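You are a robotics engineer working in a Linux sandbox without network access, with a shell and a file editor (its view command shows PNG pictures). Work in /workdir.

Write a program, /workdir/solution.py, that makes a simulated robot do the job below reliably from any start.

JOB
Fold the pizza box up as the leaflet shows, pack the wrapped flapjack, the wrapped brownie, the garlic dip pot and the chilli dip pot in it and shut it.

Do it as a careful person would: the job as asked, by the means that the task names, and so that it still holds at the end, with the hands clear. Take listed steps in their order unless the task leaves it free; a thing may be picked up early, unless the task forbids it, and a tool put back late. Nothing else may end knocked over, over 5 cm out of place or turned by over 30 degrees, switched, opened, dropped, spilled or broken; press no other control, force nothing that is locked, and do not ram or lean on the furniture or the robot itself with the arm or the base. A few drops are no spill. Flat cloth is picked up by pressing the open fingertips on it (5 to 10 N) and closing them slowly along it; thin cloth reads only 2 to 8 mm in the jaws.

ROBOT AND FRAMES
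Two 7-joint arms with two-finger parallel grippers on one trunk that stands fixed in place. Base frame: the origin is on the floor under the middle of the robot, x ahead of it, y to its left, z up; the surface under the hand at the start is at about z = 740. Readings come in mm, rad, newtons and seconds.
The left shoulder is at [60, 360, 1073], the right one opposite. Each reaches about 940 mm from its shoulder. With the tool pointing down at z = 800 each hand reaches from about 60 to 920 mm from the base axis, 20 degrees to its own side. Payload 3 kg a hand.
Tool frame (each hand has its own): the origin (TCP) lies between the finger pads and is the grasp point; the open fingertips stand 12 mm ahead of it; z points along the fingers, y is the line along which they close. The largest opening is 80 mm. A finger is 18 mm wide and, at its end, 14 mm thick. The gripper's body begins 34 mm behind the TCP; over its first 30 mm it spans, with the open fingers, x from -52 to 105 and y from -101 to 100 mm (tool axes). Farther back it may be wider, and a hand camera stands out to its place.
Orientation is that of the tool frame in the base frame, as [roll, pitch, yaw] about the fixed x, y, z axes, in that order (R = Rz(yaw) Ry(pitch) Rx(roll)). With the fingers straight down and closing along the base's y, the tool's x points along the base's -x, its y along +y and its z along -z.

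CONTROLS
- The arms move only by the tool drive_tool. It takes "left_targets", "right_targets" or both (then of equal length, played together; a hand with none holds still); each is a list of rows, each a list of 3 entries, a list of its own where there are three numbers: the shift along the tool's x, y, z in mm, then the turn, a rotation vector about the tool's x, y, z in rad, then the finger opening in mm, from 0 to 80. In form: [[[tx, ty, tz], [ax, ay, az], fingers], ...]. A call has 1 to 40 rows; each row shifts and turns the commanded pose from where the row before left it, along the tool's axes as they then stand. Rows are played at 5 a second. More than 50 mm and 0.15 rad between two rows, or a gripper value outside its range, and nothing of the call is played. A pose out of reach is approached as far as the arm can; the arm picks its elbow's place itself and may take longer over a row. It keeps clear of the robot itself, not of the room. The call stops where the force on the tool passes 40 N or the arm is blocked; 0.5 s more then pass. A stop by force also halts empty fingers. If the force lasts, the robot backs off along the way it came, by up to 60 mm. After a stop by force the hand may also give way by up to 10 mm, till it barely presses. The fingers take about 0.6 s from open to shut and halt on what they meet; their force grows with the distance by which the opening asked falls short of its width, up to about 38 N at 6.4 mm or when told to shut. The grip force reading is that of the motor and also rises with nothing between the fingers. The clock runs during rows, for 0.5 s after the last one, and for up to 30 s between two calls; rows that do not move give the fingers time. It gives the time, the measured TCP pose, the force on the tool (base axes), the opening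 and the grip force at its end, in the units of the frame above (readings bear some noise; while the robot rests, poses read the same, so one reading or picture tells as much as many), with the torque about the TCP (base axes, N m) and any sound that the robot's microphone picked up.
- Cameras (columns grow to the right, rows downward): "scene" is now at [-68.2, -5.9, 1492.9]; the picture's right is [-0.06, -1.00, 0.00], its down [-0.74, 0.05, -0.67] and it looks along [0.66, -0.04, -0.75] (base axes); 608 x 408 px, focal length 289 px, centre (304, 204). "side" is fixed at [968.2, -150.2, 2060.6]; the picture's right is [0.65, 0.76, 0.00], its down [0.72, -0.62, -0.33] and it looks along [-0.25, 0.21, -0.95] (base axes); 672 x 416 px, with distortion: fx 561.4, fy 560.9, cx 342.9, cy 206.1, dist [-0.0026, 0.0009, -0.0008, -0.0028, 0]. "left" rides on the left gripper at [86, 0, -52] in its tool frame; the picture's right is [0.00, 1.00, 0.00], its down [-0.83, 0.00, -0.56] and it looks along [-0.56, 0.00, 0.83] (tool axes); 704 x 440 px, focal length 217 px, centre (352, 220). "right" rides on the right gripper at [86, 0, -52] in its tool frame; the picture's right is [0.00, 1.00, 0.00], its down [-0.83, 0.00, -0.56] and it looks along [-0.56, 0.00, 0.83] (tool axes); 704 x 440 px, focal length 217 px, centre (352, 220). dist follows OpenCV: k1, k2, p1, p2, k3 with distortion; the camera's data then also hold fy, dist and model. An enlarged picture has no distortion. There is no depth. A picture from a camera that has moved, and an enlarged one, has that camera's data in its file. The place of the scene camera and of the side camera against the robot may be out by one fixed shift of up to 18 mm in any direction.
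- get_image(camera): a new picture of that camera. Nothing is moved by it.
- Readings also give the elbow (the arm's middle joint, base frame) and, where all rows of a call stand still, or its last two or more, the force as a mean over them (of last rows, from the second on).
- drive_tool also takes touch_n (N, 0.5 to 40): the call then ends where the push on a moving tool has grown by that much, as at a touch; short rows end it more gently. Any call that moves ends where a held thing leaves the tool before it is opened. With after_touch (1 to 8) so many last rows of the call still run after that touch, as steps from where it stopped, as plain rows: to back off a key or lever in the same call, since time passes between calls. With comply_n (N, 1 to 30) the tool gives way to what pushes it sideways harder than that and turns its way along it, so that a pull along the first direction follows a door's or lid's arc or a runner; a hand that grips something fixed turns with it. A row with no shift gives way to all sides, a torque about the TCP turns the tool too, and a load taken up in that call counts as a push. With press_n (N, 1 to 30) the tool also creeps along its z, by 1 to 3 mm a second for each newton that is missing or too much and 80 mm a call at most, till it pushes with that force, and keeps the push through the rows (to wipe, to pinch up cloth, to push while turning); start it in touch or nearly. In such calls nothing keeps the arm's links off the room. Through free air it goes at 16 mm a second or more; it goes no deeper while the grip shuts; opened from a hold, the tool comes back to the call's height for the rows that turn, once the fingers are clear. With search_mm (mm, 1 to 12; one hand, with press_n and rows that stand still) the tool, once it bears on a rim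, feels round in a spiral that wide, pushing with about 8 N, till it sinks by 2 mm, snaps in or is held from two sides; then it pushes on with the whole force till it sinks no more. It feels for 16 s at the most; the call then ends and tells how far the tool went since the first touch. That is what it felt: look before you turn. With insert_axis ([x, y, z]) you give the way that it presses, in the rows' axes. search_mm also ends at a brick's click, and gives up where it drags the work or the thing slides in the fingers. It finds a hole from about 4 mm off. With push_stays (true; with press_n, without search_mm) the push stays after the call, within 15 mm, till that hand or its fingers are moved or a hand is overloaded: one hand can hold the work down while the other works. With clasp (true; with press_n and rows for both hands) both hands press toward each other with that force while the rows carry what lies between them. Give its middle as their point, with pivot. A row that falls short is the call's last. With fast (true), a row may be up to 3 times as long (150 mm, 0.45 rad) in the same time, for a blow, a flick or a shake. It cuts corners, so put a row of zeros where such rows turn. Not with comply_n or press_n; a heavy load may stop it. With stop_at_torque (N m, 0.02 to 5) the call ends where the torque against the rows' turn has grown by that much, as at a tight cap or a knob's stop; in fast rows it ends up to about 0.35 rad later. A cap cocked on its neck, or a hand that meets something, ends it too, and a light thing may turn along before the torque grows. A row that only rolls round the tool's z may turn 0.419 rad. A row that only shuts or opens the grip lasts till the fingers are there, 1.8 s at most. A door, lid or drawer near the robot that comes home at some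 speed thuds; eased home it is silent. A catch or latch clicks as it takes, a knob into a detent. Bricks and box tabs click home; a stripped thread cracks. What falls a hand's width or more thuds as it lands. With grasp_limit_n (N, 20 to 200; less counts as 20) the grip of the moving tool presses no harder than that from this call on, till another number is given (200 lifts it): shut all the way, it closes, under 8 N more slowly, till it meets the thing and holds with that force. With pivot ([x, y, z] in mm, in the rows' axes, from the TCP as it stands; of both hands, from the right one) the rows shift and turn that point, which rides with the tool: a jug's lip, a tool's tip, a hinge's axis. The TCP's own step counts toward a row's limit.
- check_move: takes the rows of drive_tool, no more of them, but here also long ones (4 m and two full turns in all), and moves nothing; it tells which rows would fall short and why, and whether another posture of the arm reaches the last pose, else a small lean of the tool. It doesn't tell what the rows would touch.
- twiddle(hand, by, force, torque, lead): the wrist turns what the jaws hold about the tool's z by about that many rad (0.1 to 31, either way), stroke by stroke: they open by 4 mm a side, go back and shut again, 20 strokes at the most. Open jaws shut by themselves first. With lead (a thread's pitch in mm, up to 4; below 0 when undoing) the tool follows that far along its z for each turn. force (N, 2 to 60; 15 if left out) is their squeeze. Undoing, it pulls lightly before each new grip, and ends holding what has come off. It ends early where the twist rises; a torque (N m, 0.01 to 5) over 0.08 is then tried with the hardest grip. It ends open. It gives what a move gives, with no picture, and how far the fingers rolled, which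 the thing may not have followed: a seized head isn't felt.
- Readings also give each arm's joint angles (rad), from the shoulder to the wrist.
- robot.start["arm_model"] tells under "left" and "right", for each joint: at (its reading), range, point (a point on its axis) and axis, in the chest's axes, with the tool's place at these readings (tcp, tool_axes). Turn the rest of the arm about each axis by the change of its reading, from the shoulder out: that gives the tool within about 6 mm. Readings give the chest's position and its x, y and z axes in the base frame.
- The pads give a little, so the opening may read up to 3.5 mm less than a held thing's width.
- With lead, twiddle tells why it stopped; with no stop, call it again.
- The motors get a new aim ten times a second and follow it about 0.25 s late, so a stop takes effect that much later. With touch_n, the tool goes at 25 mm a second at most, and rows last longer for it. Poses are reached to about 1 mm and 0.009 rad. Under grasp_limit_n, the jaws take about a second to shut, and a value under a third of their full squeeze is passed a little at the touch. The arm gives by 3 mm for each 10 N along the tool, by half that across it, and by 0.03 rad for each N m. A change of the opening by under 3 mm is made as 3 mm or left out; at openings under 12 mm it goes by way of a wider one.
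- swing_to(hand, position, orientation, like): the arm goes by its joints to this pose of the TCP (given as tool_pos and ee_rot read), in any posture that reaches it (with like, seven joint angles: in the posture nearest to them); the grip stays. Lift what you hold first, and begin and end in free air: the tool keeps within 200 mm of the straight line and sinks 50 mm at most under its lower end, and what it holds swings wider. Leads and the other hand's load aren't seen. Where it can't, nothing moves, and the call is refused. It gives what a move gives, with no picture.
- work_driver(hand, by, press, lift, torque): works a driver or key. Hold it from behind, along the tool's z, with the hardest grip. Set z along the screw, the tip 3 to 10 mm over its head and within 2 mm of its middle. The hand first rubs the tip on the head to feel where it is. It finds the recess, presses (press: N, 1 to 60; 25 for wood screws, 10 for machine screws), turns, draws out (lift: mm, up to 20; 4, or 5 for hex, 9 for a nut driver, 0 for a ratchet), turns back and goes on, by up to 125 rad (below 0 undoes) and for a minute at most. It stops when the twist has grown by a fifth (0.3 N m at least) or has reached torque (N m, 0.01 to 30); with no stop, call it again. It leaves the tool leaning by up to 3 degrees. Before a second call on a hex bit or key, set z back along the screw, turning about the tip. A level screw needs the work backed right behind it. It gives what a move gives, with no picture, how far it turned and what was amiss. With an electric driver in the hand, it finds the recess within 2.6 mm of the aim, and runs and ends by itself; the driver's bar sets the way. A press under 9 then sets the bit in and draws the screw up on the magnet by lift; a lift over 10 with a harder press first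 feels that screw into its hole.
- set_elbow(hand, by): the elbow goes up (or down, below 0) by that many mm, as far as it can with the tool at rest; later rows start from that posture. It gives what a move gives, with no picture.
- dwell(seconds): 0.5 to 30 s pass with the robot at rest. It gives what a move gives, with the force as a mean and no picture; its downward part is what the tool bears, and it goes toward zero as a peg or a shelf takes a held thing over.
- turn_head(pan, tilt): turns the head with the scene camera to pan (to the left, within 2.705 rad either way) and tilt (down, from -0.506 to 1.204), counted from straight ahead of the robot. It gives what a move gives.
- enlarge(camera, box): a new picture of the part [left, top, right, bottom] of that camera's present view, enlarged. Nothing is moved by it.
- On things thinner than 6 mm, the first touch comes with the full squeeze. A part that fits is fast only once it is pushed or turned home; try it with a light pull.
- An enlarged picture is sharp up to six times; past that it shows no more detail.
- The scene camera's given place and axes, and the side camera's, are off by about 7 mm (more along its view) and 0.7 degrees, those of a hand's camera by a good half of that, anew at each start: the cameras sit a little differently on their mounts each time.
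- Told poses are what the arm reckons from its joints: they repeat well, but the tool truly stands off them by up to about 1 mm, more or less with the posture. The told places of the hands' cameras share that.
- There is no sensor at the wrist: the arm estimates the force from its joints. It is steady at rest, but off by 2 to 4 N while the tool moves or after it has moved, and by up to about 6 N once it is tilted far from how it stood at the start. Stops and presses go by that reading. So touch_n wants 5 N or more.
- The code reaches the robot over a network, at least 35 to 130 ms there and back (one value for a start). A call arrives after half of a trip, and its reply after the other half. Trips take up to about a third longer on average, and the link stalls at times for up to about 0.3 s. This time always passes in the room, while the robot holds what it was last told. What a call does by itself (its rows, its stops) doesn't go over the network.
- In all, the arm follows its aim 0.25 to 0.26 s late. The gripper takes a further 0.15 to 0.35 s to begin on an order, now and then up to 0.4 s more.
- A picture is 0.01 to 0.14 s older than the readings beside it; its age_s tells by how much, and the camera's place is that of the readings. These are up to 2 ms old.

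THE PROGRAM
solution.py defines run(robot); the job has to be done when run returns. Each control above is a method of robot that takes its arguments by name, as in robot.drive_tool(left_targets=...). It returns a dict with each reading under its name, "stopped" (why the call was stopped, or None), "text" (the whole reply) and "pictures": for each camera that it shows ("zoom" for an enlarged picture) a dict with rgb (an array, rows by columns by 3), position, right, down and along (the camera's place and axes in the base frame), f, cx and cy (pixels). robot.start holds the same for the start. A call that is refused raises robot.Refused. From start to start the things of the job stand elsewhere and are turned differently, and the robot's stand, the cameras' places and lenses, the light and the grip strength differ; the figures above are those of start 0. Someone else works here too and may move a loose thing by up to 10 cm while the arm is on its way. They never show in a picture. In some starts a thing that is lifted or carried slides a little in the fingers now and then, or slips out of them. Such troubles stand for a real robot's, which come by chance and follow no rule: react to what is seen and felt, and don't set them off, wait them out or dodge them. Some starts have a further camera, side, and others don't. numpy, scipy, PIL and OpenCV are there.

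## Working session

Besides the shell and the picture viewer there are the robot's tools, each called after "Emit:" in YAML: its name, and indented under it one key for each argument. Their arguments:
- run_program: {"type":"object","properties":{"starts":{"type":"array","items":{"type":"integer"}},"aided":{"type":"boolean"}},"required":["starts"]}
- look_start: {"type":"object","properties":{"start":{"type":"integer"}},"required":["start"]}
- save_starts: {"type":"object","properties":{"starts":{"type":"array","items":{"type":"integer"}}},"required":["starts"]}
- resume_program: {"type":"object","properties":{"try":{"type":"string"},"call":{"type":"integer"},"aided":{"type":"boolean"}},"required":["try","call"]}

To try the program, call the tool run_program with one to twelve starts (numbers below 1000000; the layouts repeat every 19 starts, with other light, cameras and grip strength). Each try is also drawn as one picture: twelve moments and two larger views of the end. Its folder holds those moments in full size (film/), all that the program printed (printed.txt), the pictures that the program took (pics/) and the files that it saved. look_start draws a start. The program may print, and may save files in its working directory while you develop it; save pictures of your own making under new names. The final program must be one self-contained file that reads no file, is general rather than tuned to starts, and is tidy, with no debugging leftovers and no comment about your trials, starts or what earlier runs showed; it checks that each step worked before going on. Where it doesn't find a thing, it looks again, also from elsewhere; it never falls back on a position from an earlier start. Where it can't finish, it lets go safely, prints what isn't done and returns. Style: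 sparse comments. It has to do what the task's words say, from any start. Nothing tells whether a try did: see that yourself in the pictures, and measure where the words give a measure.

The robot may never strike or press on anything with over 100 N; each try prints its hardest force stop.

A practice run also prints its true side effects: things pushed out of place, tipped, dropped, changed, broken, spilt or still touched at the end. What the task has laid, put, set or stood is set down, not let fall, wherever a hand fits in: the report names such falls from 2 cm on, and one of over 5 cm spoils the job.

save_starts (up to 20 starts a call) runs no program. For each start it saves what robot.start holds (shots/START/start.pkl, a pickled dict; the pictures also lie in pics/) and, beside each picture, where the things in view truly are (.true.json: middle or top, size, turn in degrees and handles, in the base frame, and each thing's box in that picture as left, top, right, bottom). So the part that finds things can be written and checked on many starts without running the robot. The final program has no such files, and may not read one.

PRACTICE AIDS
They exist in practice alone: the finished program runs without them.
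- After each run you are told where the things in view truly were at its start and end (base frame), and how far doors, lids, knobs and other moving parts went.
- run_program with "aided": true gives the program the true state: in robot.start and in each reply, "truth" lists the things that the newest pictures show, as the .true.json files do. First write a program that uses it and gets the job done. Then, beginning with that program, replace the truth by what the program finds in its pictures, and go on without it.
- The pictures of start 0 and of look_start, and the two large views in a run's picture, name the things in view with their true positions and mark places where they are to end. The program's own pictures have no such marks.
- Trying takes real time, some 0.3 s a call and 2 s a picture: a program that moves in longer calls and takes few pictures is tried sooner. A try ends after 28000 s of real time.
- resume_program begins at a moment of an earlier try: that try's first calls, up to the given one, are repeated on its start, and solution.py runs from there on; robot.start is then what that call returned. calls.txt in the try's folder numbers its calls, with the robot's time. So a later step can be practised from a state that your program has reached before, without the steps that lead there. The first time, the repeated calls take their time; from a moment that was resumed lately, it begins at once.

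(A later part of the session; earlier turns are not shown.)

```bash
cd /workdir && cat src/f_job.py
```

```text
GRIP_HEIGHT = 6  # of the fingertips over the food's underside
CARRY_HEIGHT, SHUT_HEIGHT = 55, 49  # of the fingertips over the table
FINGERS = np.array([(x * (8.7 + .04 * k), y * (14 + .22 * k), -k) for x in (1, -1) for y in (1, -1) for k in (0, 24)])


def at_edge(hinge, side, angle, radius, lean=0, rise=0):
    """The corner of an open pad on the free edge of a side, as that swings about the hinge's y."""
    tip = radius * cos(angle), 0, radius * sin(angle) + rise
    return hinge(tip, rot_y(lean) @ down(-10 * side), 80, (-8.5, -40 * side, 12))


def within(low, high):
    return lambda *angles: low < min(angles) and max(angles) < high


class Grip(NamedTuple):
    frame: Frame
    heading: float
    shift: float  # from the middle of the food, along it
    room: float


class Job(Bench):
    def ease_side(self, side):
        """One hand holds the side down; the other lifts the rest of the blank by its far edge."""
        arms, holder, worker = self.arms, *HANDS[::side]
        far = self.angle(('side', -side))
        outward, inward = [self.box.sub(91.5 * side, -72, 90 + turn * side) for turn in (-90, 90)]

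        def holding(z):
            return outward((17, 5 * side, z), down(0, 12, 90 * side), 0)

        def arc(angle, depth, rise=0):
            return at_edge(inward, -side, angle, 183 + 39.3 * cos(far) - depth, angle / 4, rise)

        def seat(depth):
            arms.go({worker: [arc(0, -6, 4), arc(0, -5, -1), arc(0, depth, -1)]}, step=5)
            return depth if far > 5 else arms.bear(worker, partial(arc, 1), depth, 15)
        self.approach({holder: holding(11), worker: arc(0, -12, 12)})
        arms.press([holder], 18)
        depth, top = (seat(6), 35) if far > 5 else (seat(10), 33)
        if far <= 5:  # a small lift leaves a flat edge just off the table, which gives a deeper hold
            arms.go({worker: [arc(a, depth) for a in (2, 3.5, 5, 8, 11, 11, 8, 5, 3, 1.5, 1, 1)] + [arc(1, 0)]})
            depth = seat(10)
        arms.go({worker: [arc(a, depth) for a in (2, 3.5, *np.linspace(5, top, 12))]})
        arms.wait(3)
        arms.go({worker: [arc(a, depth) for a in (29, 24, 19, 15, 11, 8)] + [arc(7, 0), arc(7, -12)]}, step=15)
        arms.go({holder: [holding(16)]}, step=3)
        self.expect({('side', side): 10})

    def raise_side(self, side):
        """One hand holds the base; the other bends the side well over, so that it springs back upright."""
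        arms, worker, holder = self.arms, *HANDS[::side]
        start, hinge = min(self.angle(('side', side)), 90), self.box.sub(91.5 * side, -72, 90 - 90 * side)

        def beside(depth, above=0):
            return at_edge(hinge, side, 0, 39.3 * cos(start) - depth, 0, max(1.5, 39.3 * sin(start) - 6) + above)

        def arc(angle, depth=0):
            radius, lean, rise = [np.interp(angle, (18, 26, 34, 43, 52, 62), values) for values in (
                (39 - depth, 39 - depth, 39 - depth, 37 - depth / 2, 35, 32.3),
                (0, 2, 6, 11, 16, 20), (-5, -6, -6, -6, -6, 0))]
            return at_edge(hinge, side, angle, radius, lean, rise)
        self.approach({holder: hinge((-116, 0, 11), down(180, 18), 0), worker: beside(-12, 10)})
        arms.press([holder], 18)
        arms.go({worker: [beside(-6)]}, step=5)
        depth = arms.bear(worker, beside, 6, 12) if start < 20 else 4
        arms.go({worker: [arc(a, depth) for a in (18, 26, 34, 43, 52, *np.linspace(62, 148, 8)) if a > start + 3]})
        for top in range(152, 173, 4):
            arms.go({worker: [arc(top)] + STILL * 2})
            if arms.load(worker) > 19:
                break
        arms.wait(4)
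        arms.go({worker: [arc(a) for a in np.linspace(top - 15, 65, 4)] + [at_edge(hinge, side, 46, 54, 20)]})
        self.expect({('side', side): 90, ('front ear', side): -28, ('back ear', side): -28})

    def fold_ears(self, ear):
        arms, end = self.arms, 1 if ear == 'back ear' else -1
        worker, holder = HANDS[::end]
        starts = {side: min(-25, self.angle((ear, side))) for side in (1, -1) if self.angle((ear, side)) < 65}
        first = max(starts)

        def pushing(side, angle, gap=0):
            turn = end * side
            rotation = down(90 * turn, 10)
            along, out = vec(-sin(angle), turn * cos(angle), 0), vec(cos(angle), turn * sin(angle), 0)
            tip = (6, 0, 16) + 33 * along + (1.4 + gap - (FINGERS @ rotation.T @ out).min()) * out
            return self.box.sub(91.5 * side, 93.3 * end, 90 - 90 * side)(tip, rotation, 0)
        self.approach({holder: self.box((0, -55 * end, 10), down(-90 * end, 12), 0),
                       worker: pushing(first, starts[first], 8)})
        arms.press([holder], 12)
        for side, start in starts.items():
            if side != first:
                arms.travel({worker: pushing(side, start, 8)}, 65)
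            arms.go({worker: [pushing(side, a) for a in np.linspace(start + 10, 154, 10)]})
            arms.wait(4)
            arms.go({worker: [pushing(side, a, gap) for a, gap in ((135, 0), (110, 0), (85, 3))]})
            self.expect({(ear, side): 90})

    def tip_over(self, tip, rotation, crease, angle, **holder):
        """Pinches a wall and tips the box over a crease of its base, which bends that crease against the table."""
        def tipped(a, sink=0):
            frame = self.box.hinged(vec(0, crease, CARD / 2), rot_x(-np.sign(crease) * a))
            p, goal, _ = frame(tip, rotation)
            return p - (0, 0, sink), goal, None
        self.approach({'left': self.box(tip, rotation, 36), **holder})
        self.pinch('left', tipped(0))
        if holder:
            self.arms.press(holder, 12)
        angles = np.linspace(0, angle, int(angle / 7) + 2)
        self.arms.go({'left': [tipped(a, 1) for a in angles[1:]]})
        self.arms.wait(3)
        self.arms.go({'left': [tipped(a) for a in angles[-2::-1]] + [(None, None, 36)] + STILL})

    def ease_front(self):
        self.tip_over((92, 55, 14), down(90, 20), -96.5, 34, right=self.box((0, -113, 12), down(270, 20), 0))
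        self.expect({'front': 15})

    def hold_base(self, goal):
        self.approach({'left': self.box((30, 62, 11), down(90, 18), 0), 'right': goal})
        self.arms.press(['left'], 18)

    def raise_front(self):
        wide, start = 83.5, self.angle('front')

        def pushing(x, z):
            return self.box.sub(-20, -96.5, -90)((x, 0, z), down(0, 7), 0, (-8.7, 0, 12))

        def arc(angle, gap=-4):
            return pushing(wide * cos(angle) + gap, max(6, wide * sin(angle) - 16))
        self.hold_base(pushing(wide * cos(start) + 12, 14 + wide * sin(start) / 2))
        self.arms.go({'right': [arc(start, 8), *map(arc, np.linspace(start, 75, 9)), pushing(0, 68)]}, step=8)
        self.arms.wait(2)
        self.arms.go({'right': [pushing(38, 65), pushing(68, 65), pushing(74, 100)]}, step=15)
        self.expect({'front': 46})

    def on_front(self, out, z, opening, lean=0, finger=1):
        """The tip of a pad (1 the inner, -1 the outer, 0 midway) in line with one of the front wall's tabs."""
        return self.box.sub(-49, -96.5, -90)((out, 0, z), down(-90, lean, 0), opening, (0, finger * opening / 2, 12))

    def roll_front(self):
        """The back of one finger stands the wall up and tips it over; the jaws then close on it."""
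        arms, pad, start, curled = self.arms, self.on_front, self.angle('front'), self.angle('inner') > 20

        def edge(angle, gap=0):
            return pad(83.5 * cos(angle) + 14 + gap, 83.5 * sin(angle) - 11, 50)

        def curling(angle):
            """A wall that has been curled before springs less, so the outer finger has to keep it upright."""
            radius, gap, lean = (29, 1.5, 0) if curled else (32.5, 2.5 + 3 * (angle < 20), max(0, 12 - angle * 12 / 65))
            out = -6.8 - radius * cos(angle) - 1.4 * sin(angle)
            z = 40.5 - radius * sin(angle) + 1.4 * cos(angle) - np.interp(angle, (55, 75), (3, 0))
            return pad(out, z, (gap - out) / cos(lean), lean)
        self.hold_base(pad(44, 46, 62, 20) if curled else edge(start, 12))
        if curled:
            arms.go({'right': [pad(-28, 46, opening, 20) for opening in range(62, 31, -6)] + STILL}, step=7)
        else:
            arms.go({'right': [*map(edge, np.linspace(start, 68, 3)), pad(30, 77, 50), pad(15, 81, 50)]}, step=10)
            way = [pad(14 - 41 * sin(a) + 1.4 * cos(a), 40.5 + 41 * cos(a) + 1.4 * sin(a), 50, a / 6)
                   for a in (10, 20, 30, 40, 48, 55)]
            arms.go({'right': way + [pad(-31, 55, 50, 12), pad(-39.5, 40, 50, 12)]}, step=7)
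        self.expect({'front': 52, 'top': 55, 'inner': 45})
        for angle in (15, 30, 45, 55, 65, 75):
            arms.go({'right': [curling(angle)]}, step=6)
            if arms.load('right') > 28:
                raise Trouble('the wall jams')
            if angle == 30:
                with suppress(Trouble):  # the box may jerk as it is released
                    arms.go({'left': arms.up('left', 60)})
                arms.go({'left': arms.up('left', 60) + [self.box((30, 220, 100), down(90, 18))]})
        self.latch_tabs()

    def latch_tabs(self):
        """Pinches the double wall and rocks it: outward frees tabs that jam on the base, inward clicks them home."""
        arms = self.arms

        def astride(lean, opening=0, z=11):
            return self.on_front(-3.4 + lean / 14, z, opening, lean, 0)
        arms.clicks = 0
        arms.go({'right': [astride(0)] + STILL * 6})
        for lean in (-4, -8, -12, 12, 0, -6, -12, -16, 16, 0, -8, -14, -20):
            arms.go({'right': [astride(lean)] + STILL * 2})
            if arms.clicks > 1:
                self.expect({'front': 89.5, 'top': 80, 'inner': 99})
                break
        opening = 30 if arms.clicks > 1 else 70
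        arms.go({'right': [astride(0, opening)] + STILL * 2 + [astride(0, opening, 55)]})

    def raise_back(self):
        self.tip_over((0, -93.1, 16), down(180), 96.5, 90)
        self.expect({'back': 32})

    def on_lid(self, x, y, opening, **angles):
        """The left hand in line with the lid's flap, with these angles at the creases."""
        return self.box.bent(angles).panels['flap']((x, y, CARD / 2), rot_x(-90) @ down(180), opening)

    def fold_wing(self, side):
        """The left hand holds the lid up; a finger of the right one pushes the wing over and flat."""
        arms, rest = self.arms, self.angle('back')
        held = next((a for a in (36, 40, 44) if spare_reach(*at_wing(a), self.box.place[None]) > 20), 48)

        def holding(y, opening, back=rest):
            return self.on_lid(50 * side, y, opening, back=back, flap=0)

        def pad(x, z):
            lid = self.box.bent({'back': held}).panels['lid']
            return lid((side * (86.5 + x), 270, CARD / 2 + z), down(-90, 15, 90 - 90 * side), 80, (0, -40 * side, 12))

        def edge(a, push):
            return pad(31.5 * cos(a) - 2.1 - push * cos(15), 31.5 * sin(a) - 7.7 + push * sin(15))

        def face(a, radius=25):
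            return pad(radius * cos(a) + 1.4 * sin(a), radius * sin(a) - 1.4 * cos(a))
        self.approach({'left': holding(385, 50), 'right': pad(50, 70)})
        arms.go({'left': [holding(305, 50)]})
        self.pinch('left', holding(305, 0))
        arms.go({'left': [holding(305, 0, a) for a in np.linspace(rest, held, 5)[1:]]})
        arms.go({'right': [edge(0, -8)]})
        arms.go({'right': [edge(0, 0), edge(0, 3)] + STILL}, step=4)
        arms.go({'right': [edge(a, 3) for a in (4, 8, 16, 24, 24, 34, 46, 58, 70, 70)]
                 + [face(a) for a in (90, 105, 120, 135, 150, 160)]})
        for z in (4, -1, -4, -7, -10):
            arms.go({'right': [pad(-24, z)] + STILL})
            if arms.load('right') > 14:
                break
        arms.wait(1)
        arms.go({'right': [face(160), face(135), face(110), face(85, 27), pad(15, 45), pad(15, 80)]})
        arms.go({'left': [holding(305, 0, a) for a in np.linspace(held, rest, 5)[1:]]
                 + [(None, None, 50)] + STILL + [holding(385, 50)]})
        self.expect({('wing', side): 98})

    def fold_flap(self):
        """Bends it part of the way only: it has to spring against the front wall to keep the lid shut."""
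        arms, start = self.arms, self.angle('flap')
        self.approach({'left': self.on_lid(0, 385, 40)})
        arms.go({'left': [self.on_lid(0, 330.3, 40)]})
        self.pinch('left', self.on_lid(0, 330.3, 0))
        arms.go({'left': [self.on_lid(0, 330.3, 0, flap=a) for a in np.linspace(start, 112, 15)[1:]]})
        arms.wait(4)
        arms.go({'left': [self.on_lid(0, 330.3, 0, flap=a) for a in np.linspace(112, 66, 7)[1:]]
                 + [(None, None, 24)] + STILL + [self.on_lid(0, 380, 24, flap=66)]})
        self.expect({'flap': 64})

    def grip(self, name):
        """Bars are taken across, pots from any side, so that the fingers keep clear of other food and the walls."""
        item, (length, width) = self.food[name], FOOD[name].size
        fingers = [(x, side * (width / 2 + y), 0) for x in (-10, 0, 10) for y in (7, 16, 26) for side in (1, -1)]

        def option(heading, shift):
            frame = Frame(item.origin, rot_z(heading - 180)).sub(shift, 0)
            tips = frame.point(fingers)
            gaps = [-FOOD[key].depth(FOOD[key].size, *other.local(tips).T[:2]).max()
                    for key, other in self.food.items() if key != name]
            walls = ((np.abs(self.box.local(tips)[:, :2]).max(1) - 91) * (-1 if self.in_box(item) else 1)).min() - 4
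            return Grip(frame, heading, shift, min(10, walls, *gaps))
        if FOOD[name].round:
            options = [option(heading, 0) for heading in range(170, 351, 5)]
        else:
            options = [option(260 + wrap(item.yaw - 260, 180), shift) for shift in np.linspace(-.3, .3, 13) * length]
        return max(options, key=lambda grip: grip.room - abs(grip.heading - 250) / 30 - abs(grip.shift) / 5)

    def spot(self, name):
        x, y, yaw = FOOD[name].spot
        return Frame(self.box.point((x, y, CARD)), self.box.axes @ rot_z(yaw))

    def in_place(self, name):
        """While more is to come it has to keep to its spot; after that, only clear of the wings and the flap."""
        item, food, spot = self.food[name], FOOD[name], self.spot(name)
        if self.outside():
            return max(norm(item.origin - spot.origin), np.ptp(food.size) * abs(sin(item.yaw - spot.yaw))) < 8
        rim = self.box.point(np.pad(patch((-77, 77, -79, 94)), ((0, 0), (0, 1))))
        return food.depth(food.size, *item.local(rim).T[:2]).max() < 0

    def track(self, name):
        """Brings the right hand over it and makes sure of its place."""
        for _ in range(4):
            item = self.see_food(name, self.food[name], self.grip(name).heading)
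            steady = item is not None and norm((item.origin - self.food[name].origin)[:2]) < 12
            self.food[name] = item or self.find_food(name)
            if steady:
                return
        raise Trouble('it is not where it was')

    def pick_up(self, place, width):
        arms = self.arms

        def above(z):
            return place((0, 0, z), down(180), width + 14)
        arms.go({'right': [above(70), above(50)] + STILL}, step=15)
        arms.go({'right': [above(GRIP_HEIGHT)] + STILL}, step=15, touch_n=10)
        arms.go({'right': [(None, None, 0)] + STILL * 2}, grasp_limit_n=20)
        if not width - 16 < arms.opening('right') < width + 5:
            raise Trouble('it is not in the jaws')

    def set_down(self, place, width):
        """Lowers the food until something bears it, and opens past its widest part: a pot may be held under its rim."""
        arms = self.arms

        def at(z):
            return place((0, 0, GRIP_HEIGHT + z), down(180))
        arms.travel({'right': at(0)}, CARRY_HEIGHT, land=False)
        arms.go({'right': [at(13)] + STILL * 2}, step=15)
        free = arms.force('right')[2]
        for z in (8, 4, 0):
            arms.go({'right': [at(z)] + STILL * 2})
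            if arms.force('right')[2] - free > 6:
                break
        arms.go({'right': [(None, None, width + 8)] + STILL * 2})
        arms.go({'right': [at(40), at(80)]}, step=25, grasp_limit_n=200)

    def nudge(self, name):
        """Draws food that lies too near a wall toward its spot, with a fingertip on its top."""
        arms, item = self.arms, self.food[name]
        way = (self.spot(name).origin - item.origin) * (1, 1, 0)
        way *= min(1, 25 / norm(way))
        self.approach({'right': ROOM(item.origin + (0, 0, FOOD[name].height + 6 - TABLE), down(250), 0)})
        arms.press(['right'], 5)
        arms.go({'right': [(arms.aim['right'][0] + way, None, None)] + STILL}, step=4)
        arms.go({'right': arms.up('right', 85)})

    def stow(self, name):
        arms, width = self.arms, FOOD[name].size[1]
        self.track(name)
        grip = self.grip(name)
        if grip.room < -6 and self.in_box(self.food[name]):
            self.nudge(name)
            raise Trouble('it lay too near a wall')
        goal = self.spot(name).sub(grip.shift, 0)
        self.pick_up(grip.frame, width)
        try:
            arms.go({'right': arms.up('right', CARRY_HEIGHT)}, step=15)
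            arms.travel({'right': goal((0, 0, 0), down(180))}, CARRY_HEIGHT, land=False)
            self.glance(HANDS)
            self.set_down(goal, width)
        except Trouble:
            arms.wait(1.5)
            if arms.grip['right'] == 0 and arms.opening('right') > 30:
                self.set_down(grip.frame, width)
            raise
        self.food[name] = self.spot(name)
        self.track(name)
        if not self.in_place(name):
            raise Trouble('it does not lie in its place')

    def outside(self):
        return [name for name, item in self.food.items() if not self.in_box(item)]

    def pack(self, name):
        """Packs it, but first what leaves the fingers no room beside it."""
        for key in [key for key in self.outside() if key != name] + [name]:
            self.track(key)
        while not self.in_place(name):
            self.stow(max([name, *self.outside()], key=lambda key: min(3, self.grip(key).room)))

    def count_food(self):
        for name in FOOD:
            self.pack(name)

    def lid_pose(self, back, lid, y, lean, opening=0, shift=0):
        """The left hand's forward finger on the outside of the lid, with these angles at the creases."""
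        box, outer = self.box, 14 * (90 - lid > lean)
        spot = box.local(box.bent({'back': back, 'lid': lid}).panels['lid'].point((0, y + outer * (opening > 0), 0)))
        return box(spot + (0, shift, 0), down(180, lean, 90), opening, (0, -opening / 2 - outer, 12))

    def tucking(self, y, z=50):
        return self.box((0, y, z), down(270, np.interp(y, (-82, -60), (20, 27))), 0, (-8.7, 0, 12))

    def lower_lid(self):
        """The left hand brings the lid down while the right one first holds the box, then tucks the flap in."""
        arms, tucking, back, lid = self.arms, self.tucking, self.angle('back'), self.angle('lid')
        near, far = 205.6, 135.6 + 90 / sin(max(lid, 32))

        def wall(opening):
            return self.box((-91.5, -58, 24), down(270, 18), opening)

        def behind(back, lid, lean, y=far):
            return self.lid_pose(back, lid, y, lean)

        def astride(lid, lean=26, shift=3):
            return self.lid_pose(90, lid, near, lean, 80, shift)

        def bring(angle, tries):
            """The arm gives, so it is aimed further until its reading shows the lid at this angle."""
            aim, finger = angle, (0, -40, 12)
            for _ in range(tries):
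                arms.go({'left': [astride(aim)] + STILL * 2}, step=5)
                lag = (Frame(*arms.pose('left')).point(finger) - Frame(*astride(angle)[:2]).point(finger))[2] / 1.2
                if lag < .8:
                    return True
                aim += min(lag, 3)
        self.approach({'left': self.lid_pose(back + 3, lid, 400, 30), 'right': wall(20)})
        self.pinch('right', wall(0))
        arms.go({'left': [behind(back - 8, lid, 53, 350), behind(back - 8, lid, 53)]})
        arms.go({'left': [behind(a, lid, np.interp(a, (40, 90), (53, 45))) for a in np.linspace(back, 90, 9)]
                 + [behind(90, a, 45) for a in np.linspace(lid, max(lid, 32), 5)[1:]]})
        lid = max(lid, 32) + 3
        arms.go({'left': [behind(90, lid - 2, 42, .84 * far + .16 * near), behind(90, lid - 1, 38, (far + near) / 2),
                          self.lid_pose(90, lid, near, 34, 40), astride(lid, 32, 0)] + STILL}, step=20)
        arms.go({'right': [wall(20)] + STILL})
        arms.go({'right': [self.box((-91.5, -72, 70), down(270, 20)), self.box((-60, -190, 80), down(270, 20), 0),
                           tucking(-160, 60)]})
        arms.go({'left': [astride(a, np.interp(a, (35, 60), (32, 26)), np.interp(a, (35, 70), (0, 3)))
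                          for a in np.linspace(lid, 75, 8)[1:]]})
        if not bring(78.5, 3):
            raise Trouble('the lid does not come down')
        arms.go({'right': [tucking(-115)]})
        arms.go({'right': [tucking(-82)]}, step=5)
        if not bring(83, 5):
            arms.go({'left': [astride(65)]}, step=5)
            raise Trouble('the flap does not go in')
        arms.go({'right': [tucking(-100), tucking(-120, 75)]}, step=12)
        arms.go({'right': [tucking(-60, 84), tucking(-60, 66)]})
        arms.go({'right': [tucking(-60, SHUT_HEIGHT)]}, step=4)
        arms.go({'left': [astride(65, shift=12), self.box((0, 120, 130), down(180, 25, 90))]})

    def shut_lid(self):
        if self.angle('back') + self.angle('lid') < 165:
            self.lower_lid()
        else:
            self.approach({'right': self.tucking(-60, 85)})
            self.arms.go({'right': [self.tucking(-60, SHUT_HEIGHT)]}, step=4)
        self.arms.wait(3)
        self.arms.go({'right': [self.tucking(-60, 60)]}, step=4)
        self.expect({'back': 87, 'lid': 93, 'flap': 86})

    def steps(self):
        """Each step: its name, the room it needs, its action, the creases it bends and a test of their angles."""
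        both = ('right', 1), ('left', -1)
        return [
            *[(f'{name} side eased', FOR_SIDES, partial(self.ease_side, side), [('side', side)], within(6, 105))
              for name, side in both],
            *[(f'{name} side up', FOR_SIDES, partial(self.raise_side, side), [('side', side)], within(78, 105))
              for name, side in both],
            *[(f'{ear}s in', FOR_WALLS, partial(self.fold_ears, ear), [(ear, 1), (ear, -1)], within(65, 180))
              for ear in ('back ear', 'front ear')],
            ('front wall eased', FOR_WALLS, self.ease_front, ['front'], within(5, 100)),
            ('front wall up', FOR_WALLS, self.raise_front, ['front'], within(33, 100)),
            ('front wall rolled over', FOR_WALLS, self.roll_front, ['front'], within(80, 100)),
            ('back wall up', FOR_LID, self.raise_back, ['back'], within(24, 100)),
            *[(f'{name} wing in', FOR_LID, partial(self.fold_wing, side), [('wing', side)], within(75, 125))
              for name, side in both],
            ('flap in', FOR_LID, self.fold_flap, ['flap'], within(45, 100)),
            *[(f'{name} packed', FOR_LID, partial(self.pack, name)) for name in FOOD],
            ('food counted', FOR_LID, self.count_food),
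            ('lid shut', FOR_LID, self.shut_lid, ['back', 'lid'], lambda back, lid: back > 78 and back + lid > 173),
        ]

    def carry_out(self, name, needs, action, creases=(), test=None):
        """Tries the step until the cameras show that it has worked. Steps without creases check themselves."""
        self.table.reserve = 0
        for _ in range(4):
            try:
                self.settle(needs)
                action()
                if not creases:
                    return True
            except Trouble as trouble:
                print(f'{name}: {trouble}')
                self.table.reserve += 12 * isinstance(trouble, OutOfReach)
                self.let_go()
            self.survey(*creases)
            if creases and test(*map(self.angle, creases)):
                return True
        return False

    def clear_blank(self):
        cover, home = covered(self.calibrate(), self.box), self.box.origin
        for _ in range(5):
            try:
                if len(cover) < 8 or not self.uncover(cover, home):
                    return
            except Trouble as trouble:
                print(f'clearing the blank: {trouble}')
                self.let_go()
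            cover = covered(self.calibrate(), self.box)
        raise Trouble('something lies on the blank')

    def start(self):
        self.clear_blank()
        for name in FOOD:
            self.find_food(name)
        self.survey()


def run(robot):
    job = Job(robot)
    steps = job.steps()
    try:
        job.start()
        while steps and job.carry_out(*steps[0]):
            del steps[0]
    except Lost as thing:
        print(f'Cannot find {thing}.')
    except Exception as trouble:
        print(f'Stopped: {trouble}')
    if steps:
        job.let_go()
        print('Not done: ' + ', '.join(step[0] for step in steps))
    else:
        print('The box is folded, packed and shut.')
```

```bash
cd /workdir && cp keep_098.py solution.py && cat x3.py && cat R && ls runs | tail -15
```

```text
import random
_go = Arms.go
INJ, CNT = [], [0]
_init2 = Job.__init__
def __init__(j, robot):
    _init2(j, robot)
    r = random.Random(str(robot.start['left_tool_pos']))
    INJ.extend([r.choice((3, 4, 5, 7, 9, 9)), r.choice((3, 4, 6, 8, 8))]); log('## inject', INJ)
Job.__init__ = __init__
def go(a, ways, step=45, **k):
    if sys._getframe(1).f_code.co_name in ('roll_front', 'latch_tabs') and 'right' in ways:
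        CNT[0] += 1
        if INJ and CNT[0] >= INJ[0]:
            INJ.pop(0); CNT[0] = 0
            rows = a.spread(ways, step); n = len(rows['right']); n = random.randint((n + 1) // 2, n)
            _go(a, {h: w[:n] for h, w in rows.items()}, step, **k); raise Trouble('injected')
    return _go(a, ways, step, **k)
Arms.go = go
_wrap(Bench, 'survey', lambda j, r, *c: 'front' in c and log('  == roll', *[f"{KEY[k]} {j.angle(k):.0f}/{j.robot.true.get(KEY[k])}" for k in ('front', 'top', 'inner')]))
#!/bin/bash
# ./R RUN from-pattern to-pattern : the full log between two patterns
sed -n "/$2/,/${3:-END}/p" $(ls -d runs/$1 2>/dev/null || ls -d runs/$1*)/log.txt | sed -E 's/ +/ /g; s/\[ /[/g; s/ \]/]/g' | cut -c1-${W:-200}
104_start168
104_start169
104_start170
104_start172
104_start173
105_start162
105_start165
105_start166
105_start169
105_start174
105_start175
105_start176
105_start177
105_start178
105_start179
```

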